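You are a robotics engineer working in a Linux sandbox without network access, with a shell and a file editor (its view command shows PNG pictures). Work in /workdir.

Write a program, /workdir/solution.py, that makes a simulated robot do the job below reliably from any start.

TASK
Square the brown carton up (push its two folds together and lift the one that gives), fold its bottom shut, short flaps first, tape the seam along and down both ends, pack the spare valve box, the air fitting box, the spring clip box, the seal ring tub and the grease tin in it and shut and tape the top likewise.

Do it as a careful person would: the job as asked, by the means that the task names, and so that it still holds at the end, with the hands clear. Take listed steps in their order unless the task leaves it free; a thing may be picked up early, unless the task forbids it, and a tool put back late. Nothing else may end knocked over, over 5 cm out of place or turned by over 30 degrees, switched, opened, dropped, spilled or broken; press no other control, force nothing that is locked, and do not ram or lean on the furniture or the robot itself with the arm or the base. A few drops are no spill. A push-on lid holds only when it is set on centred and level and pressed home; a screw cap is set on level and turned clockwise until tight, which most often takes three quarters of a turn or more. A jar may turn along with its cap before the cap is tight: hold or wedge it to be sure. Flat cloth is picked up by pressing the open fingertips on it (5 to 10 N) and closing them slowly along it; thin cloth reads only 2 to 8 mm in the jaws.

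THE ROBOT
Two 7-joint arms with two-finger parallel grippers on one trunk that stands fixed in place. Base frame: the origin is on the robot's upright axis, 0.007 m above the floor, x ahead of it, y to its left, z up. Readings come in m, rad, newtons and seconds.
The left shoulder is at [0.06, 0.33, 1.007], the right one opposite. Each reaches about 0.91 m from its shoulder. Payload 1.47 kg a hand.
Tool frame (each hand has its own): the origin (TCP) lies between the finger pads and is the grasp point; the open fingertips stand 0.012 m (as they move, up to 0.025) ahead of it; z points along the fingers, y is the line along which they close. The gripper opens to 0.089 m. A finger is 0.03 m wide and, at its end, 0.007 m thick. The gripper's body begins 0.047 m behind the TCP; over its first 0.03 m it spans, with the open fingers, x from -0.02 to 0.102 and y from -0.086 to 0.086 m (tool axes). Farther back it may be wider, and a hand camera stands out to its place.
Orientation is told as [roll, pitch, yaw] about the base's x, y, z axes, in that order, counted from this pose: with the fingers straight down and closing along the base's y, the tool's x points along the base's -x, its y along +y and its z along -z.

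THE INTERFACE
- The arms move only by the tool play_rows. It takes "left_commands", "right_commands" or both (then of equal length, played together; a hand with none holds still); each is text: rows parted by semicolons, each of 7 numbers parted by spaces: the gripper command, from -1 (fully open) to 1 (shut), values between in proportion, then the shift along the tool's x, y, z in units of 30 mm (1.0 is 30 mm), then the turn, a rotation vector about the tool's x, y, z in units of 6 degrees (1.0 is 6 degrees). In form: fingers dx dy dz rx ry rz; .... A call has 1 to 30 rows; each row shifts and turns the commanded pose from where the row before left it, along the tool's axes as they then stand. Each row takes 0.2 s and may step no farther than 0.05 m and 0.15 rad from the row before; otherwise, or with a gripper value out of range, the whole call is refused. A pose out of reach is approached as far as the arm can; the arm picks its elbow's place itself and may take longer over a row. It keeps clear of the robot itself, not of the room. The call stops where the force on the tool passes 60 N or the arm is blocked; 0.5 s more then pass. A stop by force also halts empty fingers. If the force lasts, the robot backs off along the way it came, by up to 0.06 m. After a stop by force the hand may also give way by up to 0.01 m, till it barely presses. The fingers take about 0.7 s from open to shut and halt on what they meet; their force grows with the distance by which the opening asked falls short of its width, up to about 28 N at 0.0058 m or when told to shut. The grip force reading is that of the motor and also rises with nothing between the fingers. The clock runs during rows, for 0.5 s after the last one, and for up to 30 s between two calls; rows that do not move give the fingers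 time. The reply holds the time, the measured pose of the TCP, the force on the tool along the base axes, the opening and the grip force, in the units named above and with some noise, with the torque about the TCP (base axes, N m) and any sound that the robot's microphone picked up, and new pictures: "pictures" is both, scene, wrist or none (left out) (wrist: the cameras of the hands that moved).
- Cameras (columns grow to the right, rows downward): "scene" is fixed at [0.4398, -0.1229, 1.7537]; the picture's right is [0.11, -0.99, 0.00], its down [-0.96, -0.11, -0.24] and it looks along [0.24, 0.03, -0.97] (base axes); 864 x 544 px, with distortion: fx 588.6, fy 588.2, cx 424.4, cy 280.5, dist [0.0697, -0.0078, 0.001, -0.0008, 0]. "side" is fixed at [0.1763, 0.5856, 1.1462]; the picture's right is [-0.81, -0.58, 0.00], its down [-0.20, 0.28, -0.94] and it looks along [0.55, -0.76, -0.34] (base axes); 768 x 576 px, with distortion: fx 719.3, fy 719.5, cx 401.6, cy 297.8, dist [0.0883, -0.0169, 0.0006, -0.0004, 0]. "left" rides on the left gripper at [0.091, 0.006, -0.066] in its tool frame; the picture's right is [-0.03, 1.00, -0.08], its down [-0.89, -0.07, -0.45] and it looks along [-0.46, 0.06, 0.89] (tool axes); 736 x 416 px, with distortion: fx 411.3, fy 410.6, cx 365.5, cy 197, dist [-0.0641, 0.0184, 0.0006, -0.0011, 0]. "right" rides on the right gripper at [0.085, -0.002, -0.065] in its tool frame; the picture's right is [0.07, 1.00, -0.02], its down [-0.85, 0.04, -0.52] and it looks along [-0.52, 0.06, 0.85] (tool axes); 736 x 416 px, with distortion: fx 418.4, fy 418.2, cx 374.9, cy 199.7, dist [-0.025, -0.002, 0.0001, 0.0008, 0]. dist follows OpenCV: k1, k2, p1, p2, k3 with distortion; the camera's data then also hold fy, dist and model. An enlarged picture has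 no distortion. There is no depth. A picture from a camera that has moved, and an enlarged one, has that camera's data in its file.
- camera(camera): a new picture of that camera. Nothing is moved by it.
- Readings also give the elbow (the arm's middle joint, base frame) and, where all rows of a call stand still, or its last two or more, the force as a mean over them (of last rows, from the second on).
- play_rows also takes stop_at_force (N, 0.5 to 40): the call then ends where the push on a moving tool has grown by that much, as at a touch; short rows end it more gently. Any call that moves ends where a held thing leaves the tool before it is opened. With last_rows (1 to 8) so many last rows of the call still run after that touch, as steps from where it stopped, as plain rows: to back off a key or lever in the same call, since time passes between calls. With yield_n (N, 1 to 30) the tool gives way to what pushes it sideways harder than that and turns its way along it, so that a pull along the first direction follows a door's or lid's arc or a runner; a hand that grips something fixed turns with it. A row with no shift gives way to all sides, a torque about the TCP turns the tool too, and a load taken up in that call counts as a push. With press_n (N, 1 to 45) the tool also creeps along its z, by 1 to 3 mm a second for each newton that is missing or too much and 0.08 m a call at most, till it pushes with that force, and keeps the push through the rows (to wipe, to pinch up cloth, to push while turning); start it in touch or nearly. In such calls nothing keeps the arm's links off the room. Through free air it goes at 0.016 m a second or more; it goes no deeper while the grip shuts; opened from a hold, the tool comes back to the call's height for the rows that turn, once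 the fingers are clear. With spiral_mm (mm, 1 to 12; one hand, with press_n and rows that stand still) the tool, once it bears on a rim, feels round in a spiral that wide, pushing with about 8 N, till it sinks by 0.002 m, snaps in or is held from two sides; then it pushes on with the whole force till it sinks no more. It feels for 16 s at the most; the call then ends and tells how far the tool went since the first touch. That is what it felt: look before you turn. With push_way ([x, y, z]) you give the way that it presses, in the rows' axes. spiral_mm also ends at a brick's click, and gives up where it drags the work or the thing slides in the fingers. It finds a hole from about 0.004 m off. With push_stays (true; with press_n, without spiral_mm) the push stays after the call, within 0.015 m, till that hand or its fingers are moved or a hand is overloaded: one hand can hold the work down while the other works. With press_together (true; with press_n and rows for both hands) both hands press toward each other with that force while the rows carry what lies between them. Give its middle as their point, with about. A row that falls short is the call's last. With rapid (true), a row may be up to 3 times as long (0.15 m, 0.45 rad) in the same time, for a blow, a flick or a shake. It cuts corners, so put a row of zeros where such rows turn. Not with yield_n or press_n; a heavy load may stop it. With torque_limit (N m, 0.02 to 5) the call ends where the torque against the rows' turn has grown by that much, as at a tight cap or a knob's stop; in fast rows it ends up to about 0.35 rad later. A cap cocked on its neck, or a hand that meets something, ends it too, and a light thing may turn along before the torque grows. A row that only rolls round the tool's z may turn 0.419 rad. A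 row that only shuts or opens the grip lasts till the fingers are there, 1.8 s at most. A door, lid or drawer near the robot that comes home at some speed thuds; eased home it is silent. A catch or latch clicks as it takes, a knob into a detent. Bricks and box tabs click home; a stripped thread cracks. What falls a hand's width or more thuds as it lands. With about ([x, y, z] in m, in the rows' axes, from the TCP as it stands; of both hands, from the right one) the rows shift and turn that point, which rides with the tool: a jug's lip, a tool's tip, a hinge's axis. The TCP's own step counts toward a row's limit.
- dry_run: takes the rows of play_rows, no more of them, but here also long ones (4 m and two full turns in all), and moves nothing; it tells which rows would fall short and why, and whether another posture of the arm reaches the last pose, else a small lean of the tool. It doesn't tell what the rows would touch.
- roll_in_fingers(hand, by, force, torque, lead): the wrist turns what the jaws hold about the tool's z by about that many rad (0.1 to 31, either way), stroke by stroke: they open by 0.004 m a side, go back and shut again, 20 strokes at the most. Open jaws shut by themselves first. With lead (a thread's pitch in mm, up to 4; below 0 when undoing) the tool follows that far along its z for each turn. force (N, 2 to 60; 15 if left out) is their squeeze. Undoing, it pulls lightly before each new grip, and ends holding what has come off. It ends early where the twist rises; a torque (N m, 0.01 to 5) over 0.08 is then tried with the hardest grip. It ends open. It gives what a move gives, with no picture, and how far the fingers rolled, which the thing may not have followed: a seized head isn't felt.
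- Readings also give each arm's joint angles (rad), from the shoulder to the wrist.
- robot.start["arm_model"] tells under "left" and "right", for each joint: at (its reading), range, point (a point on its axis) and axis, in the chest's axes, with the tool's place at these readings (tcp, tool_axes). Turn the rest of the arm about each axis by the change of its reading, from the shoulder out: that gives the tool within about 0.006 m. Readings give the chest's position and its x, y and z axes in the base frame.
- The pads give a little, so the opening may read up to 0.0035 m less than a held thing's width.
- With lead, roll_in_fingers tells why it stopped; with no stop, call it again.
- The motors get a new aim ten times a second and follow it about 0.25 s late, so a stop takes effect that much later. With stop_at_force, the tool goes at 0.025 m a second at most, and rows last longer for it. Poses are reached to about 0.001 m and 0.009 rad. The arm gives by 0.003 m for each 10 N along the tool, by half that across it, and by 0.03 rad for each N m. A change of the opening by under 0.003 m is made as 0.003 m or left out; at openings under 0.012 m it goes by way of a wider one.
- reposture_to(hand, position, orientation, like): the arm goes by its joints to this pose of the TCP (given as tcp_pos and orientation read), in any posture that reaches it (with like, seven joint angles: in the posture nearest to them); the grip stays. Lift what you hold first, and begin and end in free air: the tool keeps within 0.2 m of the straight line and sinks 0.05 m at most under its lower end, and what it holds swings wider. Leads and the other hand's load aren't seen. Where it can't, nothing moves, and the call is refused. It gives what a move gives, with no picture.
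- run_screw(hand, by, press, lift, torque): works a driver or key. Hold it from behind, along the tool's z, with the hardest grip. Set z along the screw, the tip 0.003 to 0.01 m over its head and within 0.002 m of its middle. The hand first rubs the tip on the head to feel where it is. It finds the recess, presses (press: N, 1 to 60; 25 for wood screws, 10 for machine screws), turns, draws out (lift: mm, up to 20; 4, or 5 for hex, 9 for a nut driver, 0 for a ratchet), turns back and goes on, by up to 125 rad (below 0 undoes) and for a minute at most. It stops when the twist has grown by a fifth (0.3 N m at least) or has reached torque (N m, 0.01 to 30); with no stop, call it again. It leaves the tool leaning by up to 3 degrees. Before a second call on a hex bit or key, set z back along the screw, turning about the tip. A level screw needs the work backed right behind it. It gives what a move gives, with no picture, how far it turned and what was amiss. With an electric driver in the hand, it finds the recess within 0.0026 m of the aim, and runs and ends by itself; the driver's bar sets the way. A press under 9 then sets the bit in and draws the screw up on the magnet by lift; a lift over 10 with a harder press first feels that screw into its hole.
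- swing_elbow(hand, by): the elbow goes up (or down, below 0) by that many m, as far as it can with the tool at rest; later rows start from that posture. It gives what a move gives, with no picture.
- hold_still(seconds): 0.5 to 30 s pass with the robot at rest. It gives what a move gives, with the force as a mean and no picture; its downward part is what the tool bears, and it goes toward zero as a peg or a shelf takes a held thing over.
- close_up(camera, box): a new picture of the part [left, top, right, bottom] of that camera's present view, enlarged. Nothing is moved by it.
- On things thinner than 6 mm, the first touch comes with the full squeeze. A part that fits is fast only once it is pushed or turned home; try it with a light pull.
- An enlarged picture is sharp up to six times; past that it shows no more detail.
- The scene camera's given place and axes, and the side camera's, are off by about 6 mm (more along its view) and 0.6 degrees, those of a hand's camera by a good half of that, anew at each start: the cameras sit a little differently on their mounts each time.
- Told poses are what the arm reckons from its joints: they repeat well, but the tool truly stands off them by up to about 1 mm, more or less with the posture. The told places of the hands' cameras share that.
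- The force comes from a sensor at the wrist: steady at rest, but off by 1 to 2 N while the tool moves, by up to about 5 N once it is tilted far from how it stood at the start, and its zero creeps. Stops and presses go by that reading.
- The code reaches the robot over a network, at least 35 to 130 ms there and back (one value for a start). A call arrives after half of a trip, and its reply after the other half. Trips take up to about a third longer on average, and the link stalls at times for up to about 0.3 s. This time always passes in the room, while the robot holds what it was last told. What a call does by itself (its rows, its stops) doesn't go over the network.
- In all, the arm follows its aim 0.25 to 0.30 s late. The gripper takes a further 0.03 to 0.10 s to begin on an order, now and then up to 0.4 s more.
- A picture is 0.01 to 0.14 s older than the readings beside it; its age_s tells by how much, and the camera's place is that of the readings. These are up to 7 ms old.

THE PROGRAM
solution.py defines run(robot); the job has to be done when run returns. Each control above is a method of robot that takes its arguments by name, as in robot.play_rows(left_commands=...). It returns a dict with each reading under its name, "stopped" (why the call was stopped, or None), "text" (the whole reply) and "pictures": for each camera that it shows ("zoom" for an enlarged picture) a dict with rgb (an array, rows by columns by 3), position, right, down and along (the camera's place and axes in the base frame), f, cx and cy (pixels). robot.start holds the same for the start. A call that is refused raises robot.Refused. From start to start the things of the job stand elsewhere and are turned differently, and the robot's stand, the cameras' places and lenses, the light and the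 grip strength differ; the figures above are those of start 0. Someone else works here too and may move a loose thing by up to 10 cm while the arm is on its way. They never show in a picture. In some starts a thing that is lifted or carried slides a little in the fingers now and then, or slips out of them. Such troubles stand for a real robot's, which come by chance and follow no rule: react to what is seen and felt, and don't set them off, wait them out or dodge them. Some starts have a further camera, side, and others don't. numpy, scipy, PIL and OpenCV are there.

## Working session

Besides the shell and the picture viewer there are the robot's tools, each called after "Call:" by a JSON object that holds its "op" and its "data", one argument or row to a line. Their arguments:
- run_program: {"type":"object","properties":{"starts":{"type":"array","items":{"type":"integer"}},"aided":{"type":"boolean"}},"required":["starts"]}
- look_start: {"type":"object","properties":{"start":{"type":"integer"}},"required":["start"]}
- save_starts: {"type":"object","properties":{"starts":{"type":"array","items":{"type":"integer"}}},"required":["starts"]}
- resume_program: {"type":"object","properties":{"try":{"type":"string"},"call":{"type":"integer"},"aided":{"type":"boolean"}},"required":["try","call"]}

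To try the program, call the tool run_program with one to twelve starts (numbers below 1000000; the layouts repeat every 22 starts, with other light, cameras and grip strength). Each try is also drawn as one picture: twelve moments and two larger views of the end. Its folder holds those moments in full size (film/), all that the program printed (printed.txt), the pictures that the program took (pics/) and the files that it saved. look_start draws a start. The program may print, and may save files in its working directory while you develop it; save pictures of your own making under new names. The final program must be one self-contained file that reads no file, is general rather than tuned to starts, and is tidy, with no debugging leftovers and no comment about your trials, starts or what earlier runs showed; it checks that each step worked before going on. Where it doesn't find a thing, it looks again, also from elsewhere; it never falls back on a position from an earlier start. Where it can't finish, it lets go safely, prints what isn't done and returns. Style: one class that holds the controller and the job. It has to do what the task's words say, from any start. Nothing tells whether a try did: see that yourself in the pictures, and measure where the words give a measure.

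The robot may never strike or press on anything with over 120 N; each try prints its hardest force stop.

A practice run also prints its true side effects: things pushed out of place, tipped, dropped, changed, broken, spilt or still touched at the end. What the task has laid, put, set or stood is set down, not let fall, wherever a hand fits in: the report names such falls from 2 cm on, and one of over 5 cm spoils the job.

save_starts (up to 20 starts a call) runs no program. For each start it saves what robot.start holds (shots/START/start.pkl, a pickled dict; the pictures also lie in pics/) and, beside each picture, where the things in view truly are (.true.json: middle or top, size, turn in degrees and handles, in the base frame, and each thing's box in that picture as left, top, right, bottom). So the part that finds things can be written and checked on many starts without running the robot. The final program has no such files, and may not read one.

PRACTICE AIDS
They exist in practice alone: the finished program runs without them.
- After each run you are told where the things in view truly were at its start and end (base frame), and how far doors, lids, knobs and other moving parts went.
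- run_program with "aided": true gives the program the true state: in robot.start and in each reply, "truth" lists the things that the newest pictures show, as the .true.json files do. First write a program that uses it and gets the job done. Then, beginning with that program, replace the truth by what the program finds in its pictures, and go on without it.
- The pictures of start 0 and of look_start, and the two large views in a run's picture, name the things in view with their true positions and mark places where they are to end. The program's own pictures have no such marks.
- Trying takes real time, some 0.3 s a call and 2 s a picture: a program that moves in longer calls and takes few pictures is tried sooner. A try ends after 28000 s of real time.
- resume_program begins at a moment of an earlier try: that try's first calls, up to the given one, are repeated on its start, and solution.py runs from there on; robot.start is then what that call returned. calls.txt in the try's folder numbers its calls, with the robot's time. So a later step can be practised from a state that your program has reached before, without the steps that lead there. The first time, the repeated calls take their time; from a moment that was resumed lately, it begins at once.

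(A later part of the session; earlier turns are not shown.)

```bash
        self.move_pairs([hands(self.spot, ACROSS, 0.3, 0, 0.08)])
        self.rest("left")
        self.look_at_carton(shut=False)

    def turn_askew(self):
        """Turns the open carton on the spot, by its near long flap."""
        for _ in range(3):
            def pinch(part):
                heading = self.heading + part * (ASKEW - self.heading)
                point = self.foot + part * (self.spot - self.foot) - (HALF_WIDTH + BOARD / 2) * level(heading - 90)
                return point + (self.middle + HALF_HEIGHT + 0.07) * Z, tool(heading - 180)

            self.travel("right", shifted(pinch(0), 0.09 * Z))
            self.fingers("right", 0.06)
            self.move(right=pinch(0), speed=0.1)
            self.fingers("right", 0)
            self.move(right=[pinch(part) for part in np.linspace(0, 1, 7)], speed=0.1, spin=30)
            self.fingers("right", 0.04)
            self.shift("right", 0.09 * Z)
            self.foot, self.heading = self.spot, ASKEW
            self.look_at_carton(shut=False)
            if np.linalg.norm(self.foot - self.spot) < 0.02 and abs(self.heading - ASKEW) < 5:
                return
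        raise RuntimeError("the carton could not be turned")

    def turn_across(self):
        """Turns the shut carton back on the spot, between both hands."""
        def hands(part, gap, lift=0):
            point = self.foot + part * (self.spot - self.foot) + (self.middle + 0.025 + lift) * Z
            return self.clasp(point, self.heading + part * (ACROSS - self.heading), 40, 18, gap)

        for hand, pose in zip(HANDS[::-1], hands(0, 0.02, 0.1)[::-1]):
            self.travel(hand, pose)
            self.opening[hand] = 0
        self.move_pairs([hands(0, 0.02, 0.06), hands(0, 0.02), hands(0, -0.007)], speed=0.05)
        self.move_pairs([hands(part, -0.007) for part in np.linspace(0, 1, 11)], speed=0.1, spin=25)
        self.move_pairs([hands(1, 0.02)], speed=0.05)
        self.move_pairs([hands(1, 0.06, 0.12)])
        self.foot, self.heading = self.spot, ACROSS
        self.rest("left")
        self.look_at_carton(shut=True)

    def stand_bottom_up(self):
        self.tip_over(ON_FLAPS)
        self.turn_askew()

    def stand_upright(self):
        self.turn_across()
        self.tip_over(ON_SIDE, ON_BOTTOM)
        self.turn_askew()

    # ------------------------------------------------------------------------------------------ folding the flaps

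    def on_short_flap(self, end, angle, radius, across):
        """A point on the outside of the near (1) or far (-1) short flap, and the normal there."""
        out = end * level(self.heading)
        normal = cos(angle) * out + sin(angle) * Z
        hinge = self.at(end * (HALF_LENGTH + BOARD / 2), across, self.middle + HALF_HEIGHT - SHORT_DROP)
        return hinge + radius * (cos(angle) * Z - sin(angle) * out) + BOARD / 2 * normal, normal

    def on_long_flap(self, hand, angle):
        """The pose of a hand that bears on the edge of its long flap, firmly enough to lead it by friction."""
        if hand == "left":
            side, along, rotation = 1, 0.07, tool(self.heading - 90, 0, -20)
        else:
            side, along, rotation = -1, -0.03, tool(self.heading + 90, -22)
        radius = FLAP - np.interp(angle, [0, 30, 60, 90], [0.0095, 0.0055, 0.0025, 0.0005])
        across = HALF_WIDTH + BOARD / 2 * (1 + cos(angle)) - radius * sin(angle)
        height = self.middle + HALF_HEIGHT + radius * cos(angle) + BOARD / 2 * sin(angle)
        return placed(self.at(along, side * across, height), rotation)

    def fold_shut(self):
        """Folds the four flaps that stand up. It ends with the left hand pressing on the seam."""
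        def near_flap(angle, gap=0):
            point, normal = self.on_short_flap(1, angle, np.interp(angle, [20, 55], [0.068, 0.045]), -0.027)
            return touching(point + gap * normal, normal, tool(self.heading - 180, 50))

        def far_flap(angle, gap=0):
            point, normal = self.on_short_flap(-1, angle, np.interp(angle, [0, 90], [0.062, 0.076]), -0.036)
            return placed(point + gap * normal, tool(self.heading + 90, -12), np.array([0.0135, -0.046, 0.012]))

        # Both short flaps go down together; the open right hand then spans the gap and holds the two.
        self.travel("right", shifted(far_flap(0, 0.016), 0.07 * Z))
        self.fingers("right", OPEN)
        self.travel("left", shifted(near_flap(0, 0.016), 0.07 * Z))
        self.fingers("left", 0)
        self.move(left=near_flap(0, 0.016), right=far_flap(0, 0.016), speed=0.1)
        angles = [(0, 0), (15, 15), (32, 28), (50, 38), (68, 48), (85, 60), (100, 75), (100, 90)]
        self.move_pairs([(near_flap(near), far_flap(far)) for near, far in angles]
                        + [(near_flap(100), far_flap(90, -0.011))], speed=0.05)
        self.shift("left", 0.03 * Z + 0.02 * level(self.heading), 0.12 * Z + 0.04 * level(self.heading))

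        # Half folded, the left long flap keeps the short ones down, and the right hand is free for its own.
        self.move(left=shifted(self.on_long_flap("left", 0), 0.04 * Z))
        self.move(left=[self.on_long_flap("left", angle) for angle in (0, 5, 15, 30, 40, 50)], speed=0.045)
        self.shift("right", -0.12 * self.aim["right"][1][:, 2], speed=0.12)
        self.opening["right"] = 0
        self.move(right=shifted(self.on_long_flap("right", 0), 0.03 * Z), speed=0.05)
        self.move(right=[self.on_long_flap("right", angle) for angle in (0, 5, 15, 30, 45, 60, 75, 90)], speed=0.045)
        self.shift("right", 0.025 * level(self.heading + 90) - 0.003 * Z, speed=0.04)
        self.move(left=[self.on_long_flap("left", angle) for angle in (60, 75, 90)], speed=0.045)
        self.shift("left", -0.02 * Z, speed=0.04)
        self.shift("right", 0.03 * Z, 0.1 * Z + 0.1 * level(self.heading + 90))
        proud = self.pose("left")[0][2] - self.on_long_flap("left", 90)[0][2]
        if not -0.004 < proud < 0.008:
            raise RuntimeError("the flaps did not close flat")

    # ---------------------------------------------------------------------------------------------------- taping

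    def holding_gun(self, gun):
        """The pose of the right hand that gives the gun a pose."""
        position, rotation = self.gun_in_hand
        return gun[0] + gun[1] @ position, gun[1] @ rotation

    def roller_at(self, along, height, slope, across=0):
        """The pose that puts the roller at a point by the seam, with the handle rising at a slope along it."""
        back = cos(slope) * level(self.heading) + sin(slope) * Z
        side = level(self.heading + 90)
        point = self.at(along, across, self.middle + HALF_HEIGHT + BOARD / 2 + height)
        return self.holding_gun((point, np.column_stack([-back, np.cross(back, side), side])))

    def carrying_pose(self):
        return np.array([0.52, -0.48, self.table + 0.3]), tool(-20, 40)

    def take_gun(self):
        """Takes up the gun by its handle, and holds it upright beside the carton."""
        for _ in range(6):
            self.gun_in_hand = GUN_GRIP, tool(0, 38)
            self.look_at_gun()
            grip = self.holding_gun(self.gun)
            if not self.within_reach("right", shifted(grip, 0.05 * Z)):
                self.pull_gun()
                continue
            self.travel("right", shifted(grip, 0.1 * Z))
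            self.fingers("right", 0.05)
            if not self.gun_is_still_there():
                continue
            grip = self.holding_gun(self.gun)
            self.move(right=shifted(grip, 0.045 * Z))
            self.move(right=grip, stop_at_force=4)
            if np.linalg.norm(self.pose("right")[0] - grip[0]) < 0.008:
                self.fingers("right", 0)
                self.holding["right"] = self.has_hold("right")
            if self.holding["right"]:
                self.note_gun_in_hand()
                self.shift("right", 0.06 * Z, speed=0.05)
                self.move(right=[shifted(grip, 0.12 * Z - 0.05 * X), self.carrying_pose()], speed=0.15)
            if self.holding["right"] and self.has_hold("right"):
                self.travel("right", self.roller_at(-0.16, 0.02, 81, -0.14), POSTURE_TAPE)
                if self.has_hold("right"):
                    self.measure_gun_in_hand()
                    return
            self.holding["right"] = False
            self.fingers("right", 0.05)
            self.shift("right", 0.08 * Z)
        raise RuntimeError("the tape gun could not be taken up")

    def pull_gun(self):
        """Slides the gun nearer by its roll, and turns its handle somewhat toward the robot."""
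        hub = self.gun[0] + self.gun[1] @ GUN_HUB
        bearing = self.bearing("right", hub)
        twist = np.clip(wrap(bearing - heading_of(self.gun[1][:, 0])), -30, 30)
        spot = np.array([-0.0135, 0, 0.017])
        start = placed(hub, tool(bearing - twist / 2, 45), spot)
        self.drag("right", start, placed(hub - 0.08 * level(bearing), tool(bearing + twist / 2, 45), spot), 0.075, 14)

    def put_gun_back(self):
        """Lays the gun down where it was found, or as near to that as the arm reaches."""
        home, axes = self.gun_home
        middle = home + axes @ GUN_MIDDLE
        nearer = -level(self.bearing("right", middle))
        choices = itertools.product(np.arange(0, 0.2, 0.01), range(-60, 61, 6))
        for distance, twist in sorted(choices, key=lambda choice: np.hypot((choice[0] / 0.04) ** 2, (choice[1] / 25) ** 2)):
            rotation = turn(Z, twist) @ axes
            self.gun = middle + distance * nearer - rotation @ GUN_MIDDLE, rotation
            pose = self.holding_gun(self.gun)
            if self.within_reach("right", shifted(pose, 0.05 * Z)):
                break
        self.travel("right", self.carrying_pose())
        self.move(right=[shifted(pose, 0.12 * Z - 0.05 * X), shifted(pose, 0.035 * Z)], speed=0.15)
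        if self.has_hold("right"):
            self.move(right=shifted(pose, 0.001 * Z), speed=0.03)
        self.holding["right"] = False
        self.fingers("right", 0.05)
        self.shift("right", 0.05 * Z, 0.08 * Z - 0.04 * X)

    def bear_on_wall(self, end, height, slope):
        """Presses the roller on the near (1) or far (-1) end wall; returns how far along the hand then aims."""
        along = end * (HALF_LENGTH + BOARD + ROLLER + 0.012)
        self.move(right=self.roller_at(along, height, slope), speed=0.1)
        free, push = self.force("right"), 0
        for _ in range(8):
            along -= end * np.clip((6.3 - push) / 650, -0.004, 0.009)
            self.move(right=self.roller_at(along, height, slope), speed=0.03)
            push = end * (self.force("right") - free) @ level(self.heading)
            if abs(push - 6.3) < 0.7:
                return along
        raise RuntimeError("the roller did not bear on the carton's end")

    def roll(self, *way):
        """Leads the roller through points; returns how often tape was heard to come off the roll."""
        self.sounds = []
        self.move(right=[self.roller_at(*point) for point in way], speed=0.04, spin=20)
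        return self.sounds.count("rip")

    def tape_seam(self):
        """Lays one strip up the far end, along the seam and down the near end, and cuts it."""
        self.take_gun()
        end, low = HALF_LENGTH + BOARD, ROLLER - 0.005
        self.move(right=[self.roller_at(-0.165, -0.052, 81, -0.1), self.roller_at(-0.165, -0.052, 81)], speed=0.15)
        far = self.bear_on_wall(-1, -0.052, 81)
        laid = [self.roll((far, -0.008, 76))]
        laid.append(self.roll((-end - 0.007, 0.002, 74), (-end - 0.003, 0.008, 73), (-end + 0.005, low, 73), (-0.025, low, 73)))

        # Tape and roller hold the flaps now; the left hand makes way, and then steadies the carton from the side.
        pin = placed(self.at(0, 0.025, self.middle + HALF_HEIGHT), tool(90, -30))
        away = level(self.heading - 90)
        lifted = shifted(self.aim["left"], 0.06 * Z + 0.01 * level(self.heading))
        self.move(left=[lifted, shifted(lifted, 0.12 * away), shifted(pin, 0.05 * Z + 0.16 * Y)])
        laid.append(self.roll((0.06, low, 60), (end - 0.008, low, 42)))
        self.move(left=shifted(pin, 0.025 * Z))
        self.move(left=shifted(pin, -0.012 * Z), speed=0.04)
        self.roll((end, ROLLER, 40), (end + 0.02, ROLLER, 40))
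        near = self.bear_on_wall(1, -0.01, 39)
        laid.append(self.sounds.count("rip"))
        laid.append(self.roll((near, -0.053, 39)))
        for slope in (44, 48, 51, 54):
            self.roll((near + 0.003, -0.053, slope))
            if "snap" in self.sounds:
                break
        print(laid, slope, self.sounds)
        self.move(right=[self.roller_at(0.165, -0.05, 45), self.roller_at(0.165, 0.05, 50)], speed=0.1)
        self.shift("left", 0.05 * Z, 0.05 * Z + 0.15 * Y)
        self.rest("left")
        self.move(right=self.roller_at(0, 0.06, 70, -0.17))
        self.put_gun_back()
        self.look_at_carton(shut=True)

    # --------------------------------------------------------------------------------------------------- packing

    def pack(self):
        for name in ITEMS:
            self.pack_item(name)

    def pack_item(self, name):
        kind = ITEMS[name]
        self.back_up_carton()
        self.look_for_items(list(self.items))
        for _ in range(8):
            carton = self.standing_carton()
            grip = self.plan_grip(self.items[name], self.others(name) + [carton], [kind["pitch"]], kind["lead"], 0)
            if not grip:
                self.rearrange([name], carton)
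            elif self.pick(name, *grip, kind["lead"]) and self.put_in(name):
                del self.items[name]
                return
        raise RuntimeError(f"the {name} could not be packed")

    def back_up_carton(self):
        """Sets the right fingertips against the carton's near long wall, so that it cannot be pushed that way."""
        away = level(self.heading - 90)
        pose = placed(self.at(0, -HALF_WIDTH - BOARD - 0.001, 0.08), tool(self.heading - 90, 60),
                      np.array([0.0145, 0, 0.012]))
        if np.linalg.norm(self.aim["right"][0] - pose[0]) > 0.02:
            self.travel("right", shifted(pose, 0.17 * Z - 0.06 * away))
            self.opening["right"] = OPEN
            self.move(right=shifted(pose, -0.03 * away))
        self.move(right=pose, speed=0.04)

    def put_in(self, name):
        """Carries the held item over the flaps, lowers it into the middle of the carton and on into its slot."""
        kind, far = ITEMS[name], self.heading - 180
        item = dict(self.items[name], foot=self.at(*kind["slot"], 2 * BOARD))
        slot = self.grip_pose(item, far + kind["turn"], kind["pitch"], kind["lead"])
        gate = (self.at(0, 0, 0.275), tool(far, 18))
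        self.move(left=(self.aim["left"][0] * [0.9, 1, 0] + gate[0][2] * Z, tool(heading_of(self.aim["left"][1][:, 0]), 18)))
        if not self.still_carrying():
            return False
        self.move(left=[self.halfway(gate), gate])
        self.move(left=[shifted(gate, -0.08 * Z), shifted(slot, 0.07 * Z), shifted(slot, 0.03 * Z)], stop_at_force=6)
        self.set_down(item, slot)
        self.move(left=shifted(slot, 0.045 * Z), speed=0.08)
        if kind["sweep"]:
            self.sweep(item, kind)
        self.move(left=[shifted(slot, 0.07 * Z), shifted(gate, -0.08 * Z), gate], speed=0.12)
        return True

    def sweep(self, item, kind):
        """Pushes a box from the middle of the carton over to the near long wall."""
        along, (_, width, height) = kind["slot"][0] - 0.6 * kind["lead"], item["size"]

        def finger(across, lift, roll):
            return placed(self.at(along, across, height + lift), tool(self.heading - 180, kind["pitch"], roll))

        self.fingers("left", 0)
        start, end = width / 2 + 0.017, width + 0.008 - HALF_WIDTH
        self.move(left=finger(start, 0.022, 14), speed=0.08)
        self.move(left=[finger(start, -0.006, 14), finger(end, -0.006, -8)], stop_at_force=6)
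        self.move(left=[finger(end + 0.01, -0.004, -8), finger(0, 0.03, 0)], speed=0.08)

    def clear_carton(self):
        self.shift("right", -0.06 * level(self.heading - 90), 0.17 * Z)
        self.rest("left")
        self.look_at_carton(shut=False)

    # --------------------------------------------------------------------------------------------------- the job

    def steps(self):
        return [("find the things", self.get_bearings),
                ("make room", self.make_room),
                ("square the carton up", self.square_up),
                ("stand it bottom up", self.stand_bottom_up),
                ("fold the bottom shut", self.fold_shut),
                ("tape the bottom", self.tape_seam),
                ("stand it upright", self.stand_upright),
                ("pack the items", self.pack),
                ("look", self.clear_carton),
                ("fold the top shut", self.fold_shut),
                ("tape the top", self.tape_seam)]
EOF
cat > src/c_see.py <<'EOF'

    # ---------------------------------------------------------------------------------------------------- seeing

    def picture(self, camera):
        return self.call("camera", camera=camera)["pictures"][camera]

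    def overlook_carton(self):
        """A picture of the work spot, from high above it."""
        self.travel("right", (self.spot + [-0.07, -0.06, 0.46], tool(0, 33)))
        if self.opening["right"] < OPEN:
            self.fingers("right", OPEN)
        return self.picture("right")

    def look_for_items(self, names):
        self.rest("left")
        self.find_items([self.picture("left")], names)

    def look_closely(self, name, pose):
        self.travel("left", shifted(pose, 0.03 * Z - 0.075 * pose[1][:, 2]))
        self.fingers("left", OPEN)
        before = self.items[name]
        self.find_items([self.picture("left")], [name])
        return np.linalg.norm(self.items[name]["foot"] - before["foot"]) < 0.015

    def look_at_sleeve(self):
        return self.find_sleeve(self.overlook_carton())

    def look_at_carton(self, shut):
        self.find_carton(self.overlook_carton(), shut)

    def look_at_gun(self):
        self.rest("right")
        self.find_gun(self.picture("right"))

    def gun_is_still_there(self):
        before = self.gun
        self.find_gun(self.picture("right"))
        return np.linalg.norm(self.gun[0] - before[0]) < 0.02
EOF
cat > dev/shim.py <<'EOF'


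import sys, pickle, base64, traceback
np.set_printoptions(precision=4,suppress=True,linewidth=200)
J=lambda v,k=1:'['+' '.join('%.*f'%(k,x) for x in v)+']'
class Dev(CartonPacker):
    n=0; seen={}
    def call(s,control,**k):
        r=super().call(control,**k); s.n+=1
        f=sys._getframe(1); names=[]
        while f and f.f_code.co_name!='run':
            if f.f_code.co_name not in ('move','move_pairs','shift','reposture','picture','<lambda>'): names.append('%s:%d'%(f.f_code.co_name,f.f_lineno))
            f=f.f_back
        s.where='<'.join(names[:3])
        for t in r.get('truth',[]): s.seen[t['name']]=t
        hands=[h for h in HANDS if h+'_commands' in k or k.get('hand')==h]
        notes=' | '.join(l for l in r['text'].split('\n') if l and not l.startswith(('left_','right_','chest','clock')) and 'joints allow' not in l and 'as was asked' not in l)
        print(s.n+BASE,'%.0f'%s.now['clock'],s.where,*['%s p%s F%s o%.0f q%s'%(h[0],J(s.pose(h)[0]*1e3,0),J(s.force(h)),s.now[h+'_opening']*1e3,J(s.now[h+'_joint angles'])) for h in hands],notes[:140] if control!='camera' else '',file=TRACE)
        if control=='camera':
            p=dict(r['pictures'][k['camera']]); p['rgb']=cv2.imencode('.png',p['rgb'])[1]
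            pickle.dump(dict(pic=p,cam=k['camera'],where=s.where,truth=r.get('truth'),state=s.dump(),pose={h:s.pose(h) for h in HANDS}),open('p%04d.pkl'%(s.n+BASE),'wb'))
        return r
    def dump(s): return {k:v for k,v in s.__dict__.items() if k not in ('robot','now','n')}
    def state(s):
        return {t['name'].replace('brown carton ','').replace(' flap','').replace(' bottom','B').replace(' top','T'):t['now'] for t in s.now.get('truth',[]) if abs(t.get('now',0))>1}
class Aided(Dev):
    def T(s,name): return s.seen[name]
    def find_edges(s,pictures):
        if hasattr(CartonPacker,'find_edges'): return CartonPacker.find_edges(s,pictures)
        s.edges=[(level(3),.487),(level(-87),-.43)]
    def survey(s,pictures):
        s.find_items(pictures,list(ITEMS)); s.find_sleeve(None); s.find_gun(None); s.gun_home=s.gun
    def find_items(s,pictures,names):
        for n in names:
            t=s.T(n); s.items[n]=dict(foot=np.array([*t['centre'][:2],s.table]),heading=t['yaw'],size=tuple(t['size']),round=ITEMS[n]['round'])
    def find_sleeve(s,pic):
        t=s.T('brown carton'); s.foot=np.array([*t['centre'][:2],s.table]); s.heading=t['yaw']+180
        a=s.T('brown carton left wall')['now']; print('  sleeve',s.foot,s.heading,a); return a
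    def find_carton(s,pic,shut):
        t=s.T('brown carton inside'); f=np.array([*t['top'][:2],s.table]); h=t['yaw']%180
        print('  carton off',J((f-s.foot)*1e3),'%.1f'%(h-s.heading),s.state()); s.foot,s.heading=f,h
    def gun_true(s):
        t=s.T('red tape gun'); C=np.array(t['centre']); u=unit(np.array(t['handles'][0])-C)
        z=unit(np.cross(u,s.pose('right')[1][:,1])) if s.holding['right'] else Z
        x=turn(z,-np.degrees(np.arctan2(-17.5,-93.4)))@u; G=np.column_stack([x,np.cross(z,x),z]); G=Rotation.from_matrix(G).as_matrix()
        return C-G@GUN_MIDDLE,G
    def find_gun(s,pic): s.gun=s.gun_true()
    def note_gun_in_hand(s): s.picture('right')
    def measure_gun_in_hand(s):
        s.picture('right'); r,G=s.gun_true(); p,R=s.pose('right'); s.gun_in_hand=G.T@(p-r),G.T@R
        print('  in hand',J(s.gun_in_hand[0]*1e3),J(Rotation.from_matrix(G.T@R@tool(0).T).as_rotvec(degrees=True)))
def run(robot):
    global TRACE
    sys.stdout=open('log.txt','w',buffering=1); TRACE=open('trace.txt','w',buffering=1)
    C=Aided if AIDED else Dev
    if STATE:
        s=C.__new__(C); s.robot=robot; s.now=robot.start; s.__dict__.update(pickle.loads(base64.b64decode(STATE)))
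    else: s=C(robot)
    try:
        for i,(name,step) in enumerate(s.steps()):
            if i<FIRST: continue
            pickle.dump((s.n+BASE,s.dump()),open('s%02d.pkl'%i,'wb'))
            if i>LAST: break
            print('STEP',i,name,'call',s.n+BASE,'t %.0f'%s.now.get('clock',0)); step()
            if i==0: print('  table %.4f'%s.table,s.spot,[(J(n,2),round(d,3)) for n,d in s.edges])
        print('END',s.n+BASE,s.state())
    except Exception as e:
        print('FAIL',s.n+BASE,repr(e)[:300],[ '%s:%d'%(f.name,f.lineno) for f in traceback.extract_tb(e.__traceback__)][1:7])
        for c in ('scene','side'):
            try: s.picture(c); print(s.state())
            except Exception: pass
EOF
cat > dev/build.py <<'EOF'
"""build.py final | build.py aided|dev [last] [run first]"""
import sys,pickle,base64,glob
src=''.join(open(f).read() for f in sorted(glob.glob('/workdir/src/[a-d]_*.py')))
a=sys.argv[1:]
if a[0]=='final': out=src+open('/workdir/src/e_run.py').read()
else:
    last=int(a[1]) if len(a)>1 else 99; first=0; st=''; base=0
    if len(a)>2:
        first=int(a[3]); d=glob.glob('/workdir/runs/%s*'%a[2])[0]
        base,state=pickle.load(open('%s/s%02d.pkl'%(d,first),'rb')); st=base64.b64encode(pickle.dumps(state)).decode(); print('resume',d,base)
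    out=src+open('/workdir/dev/shim.py').read()+'AIDED=%r;FIRST=%d;LAST=%d;BASE=%d;STATE=%r\n'%(a[0]=='aided',first,last,base,st)
open('/workdir/solution.py','w').write(out); compile(out,'s','exec')
EOF
cat > dev/mock2.py <<'EOF'
"""kinematic dry run of the whole job on saved layouts: mock2.py starts..."""
import sys,time,glob,os,traceback; sys.path.insert(0,'/workdir/dev')
from mock import Mock,load,np
from cap import balls,gap
exec(''.join(open(f).read() for f in sorted(glob.glob('/workdir/src/[a-d]_*.py'))))
# front edge x at y=0, slope deg, left edge y at x=.6
E={0:(.495,2,.47),1:(.52,5,.47),2:(.485,-4,.40),3:(.49,0,.42),4:(.495,0,.44),5:(.545,-2,.42),6:(.485,3,.45),7:(.48,5,.36),8:(.475,3,.5),9:(.51,-4,.38),10:(.50,7,.45),11:(.495,-5,.30),12:(.48,5,.46),13:(.485,-6,.35),14:(.465,-6,.37),15:(.51,6,.5),16:(.495,-4,.48),17:(.53,4,.49),18:(.48,1,.44),19:(.525,3,.45),20:(.485,7,.48),21:(.48,4,.44)}
class M(Mock):
    worst=(9,); marg=(9,)
    def check(s):
        w='<'.join('%s:%d'%(f.name,f.lineno) for f in traceback.extract_stack()[::-1] if f.name not in('check','play_rows','reposture_to','call','move','shift','move_pairs','reposture','travel'))[:50]
        s.worst=min(s.worst,(round(gap(balls('left',s.q['left']),balls('right',s.q['right'])),3),w)); s.marg=min(s.marg,*[(round(s.A[h].margin(s.q[h]),2),h,w) for h in s.q])
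    def play_rows(s,**k):
        r=super().play_rows(**k); s.check()
        if 'reach' in r['text']: print('   ',r['text'])
        return r
    def reposture_to(s,**k): r=super().reposture_to(**k); s.t+=3; s.check(); return r
class P(CartonPacker):
    def picture(s,c): return None
    def find_edges(s,p): x,a,y=E[N%22]; s.edges=[(level(a),x*cos(a)),(level(a-90),level(a-90)@[.6,y,0])]
    def survey(s,p):
        s.table=TH['grease tin']['foot_top_z'][0]
        for n in ITEMS: t=TH[n]; s.items[n]=dict(foot=np.array([*t['centre'][:2],s.table]),heading=t['yaw'],size=tuple(t['size']),round=ITEMS[n]['round'])
        t=TH['brown carton']; s.foot=np.array([*t['centre'][:2],s.table]); s.heading=t['yaw']+180; s.angle=2
        x,y,a={1:(.87,-.55,20),8:(.78,-.53,60),11:(.69,-.72,60),17:(.86,-.5,70),15:(.83,-.53,-20),13:(.7,-.71,-30),2:(.72,-.66,-35),10:(.86,-.5,25)}.get(N%22,(.78,-.57,-20))
        G=turn(Z,a); s.gun=s.gun_home=np.array([x,y,s.table+.054])-G@GUN_HUB,G
    def find_items(s,p,n): pass
    def find_sleeve(s,p): return s.angle
    def find_carton(s,*a,**k): pass
    def look_at_sleeve(s): s.overlook_carton(); return s.angle
    def look_at_carton(s,*a,**k): s.overlook_carton()
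    def look_at_gun(s): s.rest('right')
    def gun_is_still_there(s): return True
    def look_for_items(s,*a): s.rest('left')
    def look_closely(s,name,pose): s.travel("left", shifted(pose, 0.03 * Z - 0.075 * pose[1][:, 2])); return True
    def find_gun(s,p): pass
    def note_gun_in_hand(s): pass
    def measure_gun_in_hand(s): s.gun_in_hand=np.array([-.193,.033,-.001]),tool(0,46); return True
    def has_hold(s,h): return True
    def slide_flat_carton(s): super().slide_flat_carton(); s.foot=s.spot; s.heading=90
    def open_sleeve(s): super().open_sleeve(); s.angle=29
    def set_creases(s): super().set_creases(); s.angle=85
    def pull(s,n,p,pt): print('   pull',n,p,s.items[n]['foot'],pt); super().pull(n,p,pt); s.items[n]['foot']=pt
    def park(s,n,p,pi): s.parks+=1; super().park(n,p,pi)
    def pull_gun(s): print('   pull gun'); super().pull_gun(); s.gun=s.gun[0]-.08*level(s.bearing('right',s.gun[0]+s.gun[1]@GUN_HUB)),s.gun[1]
    def shift(s,h,*a,**k):
        if 'stop_at_force' in k: super().shift(h,a[0]*.45); return True
        return super().shift(h,*a,**k)
    def bear_on_wall(s,end,h,sl): s.move(right=s.roller_at(end*.126,h,sl)); return end*.126
    def force(s,h): s.k+=1; return level(s.heading)*s.k*(3 if h=='left' else -3)
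    def pose(s,h):
        p,R=super().pose(h); return (p+Z*.02*(sys._getframe(1).f_code.co_name=='fold_shut'),R)
    def roll(s,*w): super().roll(*w); s.sounds=['snap','rip']; return 9
for N in map(int,sys.argv[2:]):
    m=M(N); TH=load(N)[1]; s=P(m); s.k=0; s.parks=0; t0=time.time()
    try:
        for name,step in s.steps()[:int(sys.argv[1])]: step()
        print(N,'ok',end=' ')
    except RuntimeError as e: print(N,'FAIL',name,e,['%s:%d'%(f.name,f.lineno) for f in traceback.extract_tb(e.__traceback__)][1:5])
    print('t %.0f cpu %.0f parks'%(m.t,time.time()-t0),s.parks,s.spot,*m.worst,*m.marg)
EOF
export OMP_NUM_THREADS=1; python3 dev/build.py aided; python3 dev/mock2.py 99 0 14 > /tmp/1 2>&1 & python3 dev/mock2.py 99 5 17 >/tmp/2 2>&1; wait; cat /tmp/1 /tmp/2 | cut -c1-250
```

```text
   pull spare valve box 45 [0.867 0.066 0.753] [0.79  0.095 0.753]
[9, 9, 9, 1, 9] 44 ['snap', 'rip']
   !jump left 3 [-0.94  0.12  1.32  2.21 -0.1   0.15  0.3 ] [-1.45  0.1   1.81  2.18 -0.    0.23  0.21]
   !jump left 4 [ 0.03 -0.    0.54  2.26 -1.36  0.04  1.4 ] [ 0.13 -0.12  0.46  2.36 -0.86  0.03  0.95]
[9, 9, 9, 1, 9] 44 ['snap', 'rip']
0 ok t 599 cpu 2 parks 3 [ 0.6304 -0.0757  0.753 ] -0.004 sweep:1008<put_in:994<pack_item:964<pack:953<<modu 0.49 right back_up_carton:977<pack_item:957<pack:953<<module>
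   pull spare valve box 62 [ 0.827 -0.103  0.758] [ 0.64  -0.025  0.758]
[9, 9, 9, 1, 9] 44 ['snap', 'rip']
[9, 9, 9, 1, 9] 44 ['snap', 'rip']
14 ok t 615 cpu 2 parks 4 [ 0.6    -0.1154  0.758 ] -0.006 sweep:1008<put_in:994<pack_item:964<pack:953<<modu 0.31 right rest:345<get_bearings:406<<module>:57
5 FAIL fold the bottom shut the right arm does not reach [ 0.744 -0.119  1.084] ['fold_shut:793', 'travel:320', 'inverse:224']
t 173 cpu 1 parks 3 [ 0.6756 -0.05    0.754 ] 0.128 set_creases:673<set_creases:42<square_up:614<<modu 0.64 left set_creases:677<set_creases:42<square_up:614<<modu
   pull spring clip box 20 [0.766 0.058 0.752] [0.7   0.08  0.752]
17 FAIL fold the bottom shut the right arm does not reach [ 0.736 -0.119  1.082] ['fold_shut:793', 'travel:320', 'inverse:224']
t 187 cpu 1 parks 3 [ 0.6679 -0.05    0.752 ] 0.128 set_creases:673<set_creases:42<square_up:614<<modu 0.62 left set_creases:677<set_creases:42<square_up:614<<modu
```

```bash
cd /workdir && wc -l src/* dev/*.py && cat src/a_head.py
```

```text
   159 src/a_head.py
   202 src/b_ctl.py
    38 src/c_see.py
   630 src/d_job.py
   154 dev/base.py
    12 dev/build.py
    11 dev/cap.py
    36 dev/e1.py
    15 dev/e10.py
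    23 dev/e2.py
    28 dev/e3.py
    21 dev/e4.py
    24 dev/e5.py
    10 dev/e6.py
    13 dev/e7.py
     6 dev/e8.py
     9 dev/e9.py
    11 dev/k1.py
    12 dev/k2.py
    11 dev/k3.py
    18 dev/k4.py
    14 dev/k5.py
    36 dev/k6.py
    14 dev/k7.py
    14 dev/k8.py
    77 dev/lib.py
    40 dev/mock.py
    60 dev/mock2.py
    15 dev/mont.py
    51 dev/pk.py
    31 dev/pk2.py
    32 dev/post.py
    71 dev/shim.py
    23 dev/sq.py
    17 dev/summ.py
    27 dev/top.py
    21 dev/util.py
  1986 total
"""Squares up a carton, shuts and tapes its bottom, packs five items, and shuts and tapes its top.

Lengths are in metres and angles in degrees. A pose is a pair: position and rotation matrix. A heading is a
level direction, counted from the base's x axis.
"""
import itertools

import cv2
import numpy as np
from scipy.optimize import least_squares
from scipy.spatial.transform import Rotation

X, Y, Z = np.eye(3)
DOWN = np.diag([-1.0, 1.0, -1.0])
HANDS = ("left", "right")

# The robot.
OPEN = 0.0888
STIFFNESS = 1150.0  # N/m at the tool
TIP = np.array([0, 0, 0.024])  # the end of the shut fingers, in the tool frame
POSTURE_PIN = [0.19, 0.87, 1.08, 1.91, -1.95, 1.31, 0.54]
POSTURE_TAPE = [-0.73, 0.6, 0.9, 1.3, 0.46, 1.1, 1.87]
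POSTURE_TIP = {"left": [0.45, 0.46, -0.33, 2.03, 2.11, 1.19, -2.25],
               "right": [0.16, 0.8, -0.72, 1.69, 1.83, 1.86, -2.08]}

# The carton: half its inside length and width, its board and flaps, and the height of its walls' middle
# over the table in each of the three ways in which it rests.
HALF_LENGTH, HALF_WIDTH, BOARD, FLAP = 0.12, 0.085, 0.0036, 0.086
HALF_HEIGHT = 0.052  # from the walls' middle to the hinge of a long flap
SHORT_DROP = 0.0045  # how much lower the short flaps are hinged
ON_SIDE, ON_FLAPS, ON_BOTTOM = 0.0886, 0.1355, 0.0538
ACROSS, ASKEW = 90, 150  # headings of its length: for work from both ends, and for folding, packing and taping

# The tape gun's frame: the origin is the roller's middle, x points from the handle toward the roller, and z is
# up while the gun lies on its side.
GUN_HALF_WIDTH = 0.029
GUN_GRIP = np.array([-0.190, 0.033, 0.002])
GUN_MIDDLE = np.array([-0.1415, 0.0505, 0])
GUN_HUB = np.array([-0.102, 0.060, 0.025])
ROLLER = 0.0115

# The items in the order of packing. size: usual length, width and height. slot: where it is set down, along and
# across the carton. turn, pitch: how the hand stands there. lead: how far ahead of its middle it is gripped.
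# sweep: whether it is then pushed over to the wall, where the open hand does not fit.
ITEMS = {
    "spare valve box": dict(size=(0.095, 0.046, 0.038), round=False, slot=(0.054, -0.002), turn=0, pitch=4,
                            lead=0.014, sweep=True),
    "spring clip box": dict(size=(0.080, 0.044, 0.030), round=False, slot=(-0.057, -0.002), turn=0, pitch=23,
                            lead=-0.020, sweep=True),
    "seal ring tub": dict(size=(0.050, 0.050, 0.040), round=True, slot=(0.011, 0.007), turn=47, pitch=19,
                          lead=0, sweep=False),
    "air fitting box": dict(size=(0.075, 0.050, 0.034), round=False, slot=(-0.064, 0.032), turn=34, pitch=30,
                            lead=-0.012, sweep=False),
    "grease tin": dict(size=(0.052, 0.052, 0.032), round=True, slot=(0.074, 0.015), turn=-33, pitch=-14,
                       lead=0, sweep=False),
}


def unit(vector):
    return np.asarray(vector, float) / np.linalg.norm(vector)


def sin(angle):
    return np.sin(np.radians(angle))


def cos(angle):
    return np.cos(np.radians(angle))


def wrap(angle):
    return (angle + 180) % 360 - 180


def level(heading):
    return np.array([cos(heading), sin(heading), 0])


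def heading_of(vector):
    return np.degrees(np.arctan2(vector[1], vector[0]))


def turn(axis, angle):
    return Rotation.from_rotvec(unit(axis) * np.radians(angle)).as_matrix()


def tool(heading, pitch=0, roll=0):
    """Fingers down and the camera toward heading; pitch swings the fingers that way, roll to the left of it."""
    return turn(Z, heading) @ turn(X, roll) @ turn(Y, -pitch) @ np.diag([1.0, -1.0, -1.0])


def placed(point, rotation, spot=TIP):
    """The pose that brings a spot of the tool to a point."""
    return point - rotation @ spot, rotation


def shifted(pose, by):
    return pose[0] + by, pose[1]


def touching(point, normal, rotation):
    """The pose in which the shut fingers just touch a surface at a point."""
    way = -rotation.T @ normal
    corner = np.append(np.clip(4 * way[:2], -1, 1) * [0.010, 0.002], TIP[2] - 0.005)
    return placed(point, rotation, corner + 0.005 * way)


def distance_to(thing, points):
    """How far points are from an upright box or cylinder."""
    local = (np.atleast_2d(points) - thing["foot"]) @ turn(Z, thing["heading"])
    half = np.array(thing["size"][:2]) / 2
    if thing["round"]:
        aside = np.linalg.norm(local[:, :2], axis=1) - half[0]
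    else:
        beyond = np.abs(local[:, :2]) - half
        aside = np.linalg.norm(np.maximum(beyond, 0), axis=1) + np.minimum(beyond.max(axis=1), 0)
    return np.maximum(aside, local[:, 2] - thing["size"][2])


def outline_of(thing):
    """Points round the foot of an upright box or cylinder."""
    ring = np.array([level(angle) for angle in range(0, 360, 15)])
    if not thing["round"]:
        ring /= np.abs(ring).max(axis=1, keepdims=True)
    return thing["foot"] + (ring * thing["size"] / 2) @ turn(Z, thing["heading"]).T


def hand_points(pose, opening):
    """The outermost points of a hand: fingers, knuckles, body, camera and wrist."""
    spots = []
    for side in (1, -1):
        for x in (-0.0155, 0, 0.0155):
            spots += [(x, side * (opening / 2 + 0.0065), 0.022), (x, side * (opening / 2 + 0.0125), 0.008),
                      (x, side * opening / 2, 0.022)]
        spots += [(0, side * (0.054 + 0.38 * opening), -0.055), (-0.056, side * 0.017, -0.082),
                  (0.11, side * 0.021, -0.07), (0, side * 0.05, -0.16), (side * 0.05, 0, -0.16)]
    return pose[0] + np.array(spots) @ pose[1].T


def project(picture, points):
    """The pixels at which a picture shows points."""
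    axes = np.array([picture["right"], picture["down"], picture["along"]])
    local = (points - np.asarray(picture["position"])) @ axes.T
    x, y = local[..., 0] / local[..., 2], local[..., 1] / local[..., 2]
    k1, k2, p1, p2, k3 = picture.get("dist", np.zeros(5))
    r2 = x * x + y * y
    gain = 1 + r2 * (k1 + r2 * (k2 + r2 * k3))
    u = x * gain + 2 * p1 * x * y + p2 * (r2 + 2 * x * x)
    v = y * gain + p1 * (r2 + 2 * y * y) + 2 * p2 * x * y
    return np.stack([picture["f"] * u + picture["cx"], picture.get("fy", picture["f"]) * v + picture["cy"]], -1)


def on_level(picture, pixels, height):
    """The points at a height that a picture shows at pixels."""
    lens = np.array([[picture["f"], 0, picture["cx"]], [0, picture.get("fy", picture["f"]), picture["cy"]], [0, 0, 1]])
    pixels = np.asarray(pixels, float).reshape(-1, 1, 2)
    flat = cv2.undistortPoints(pixels, lens, np.asarray(picture.get("dist", np.zeros(5)), float)).reshape(-1, 2)
    rays = flat @ np.array([picture["right"], picture["down"]]) + picture["along"]
    return picture["position"] + rays * (height - picture["position"][2]) / rays[:, 2:]
```

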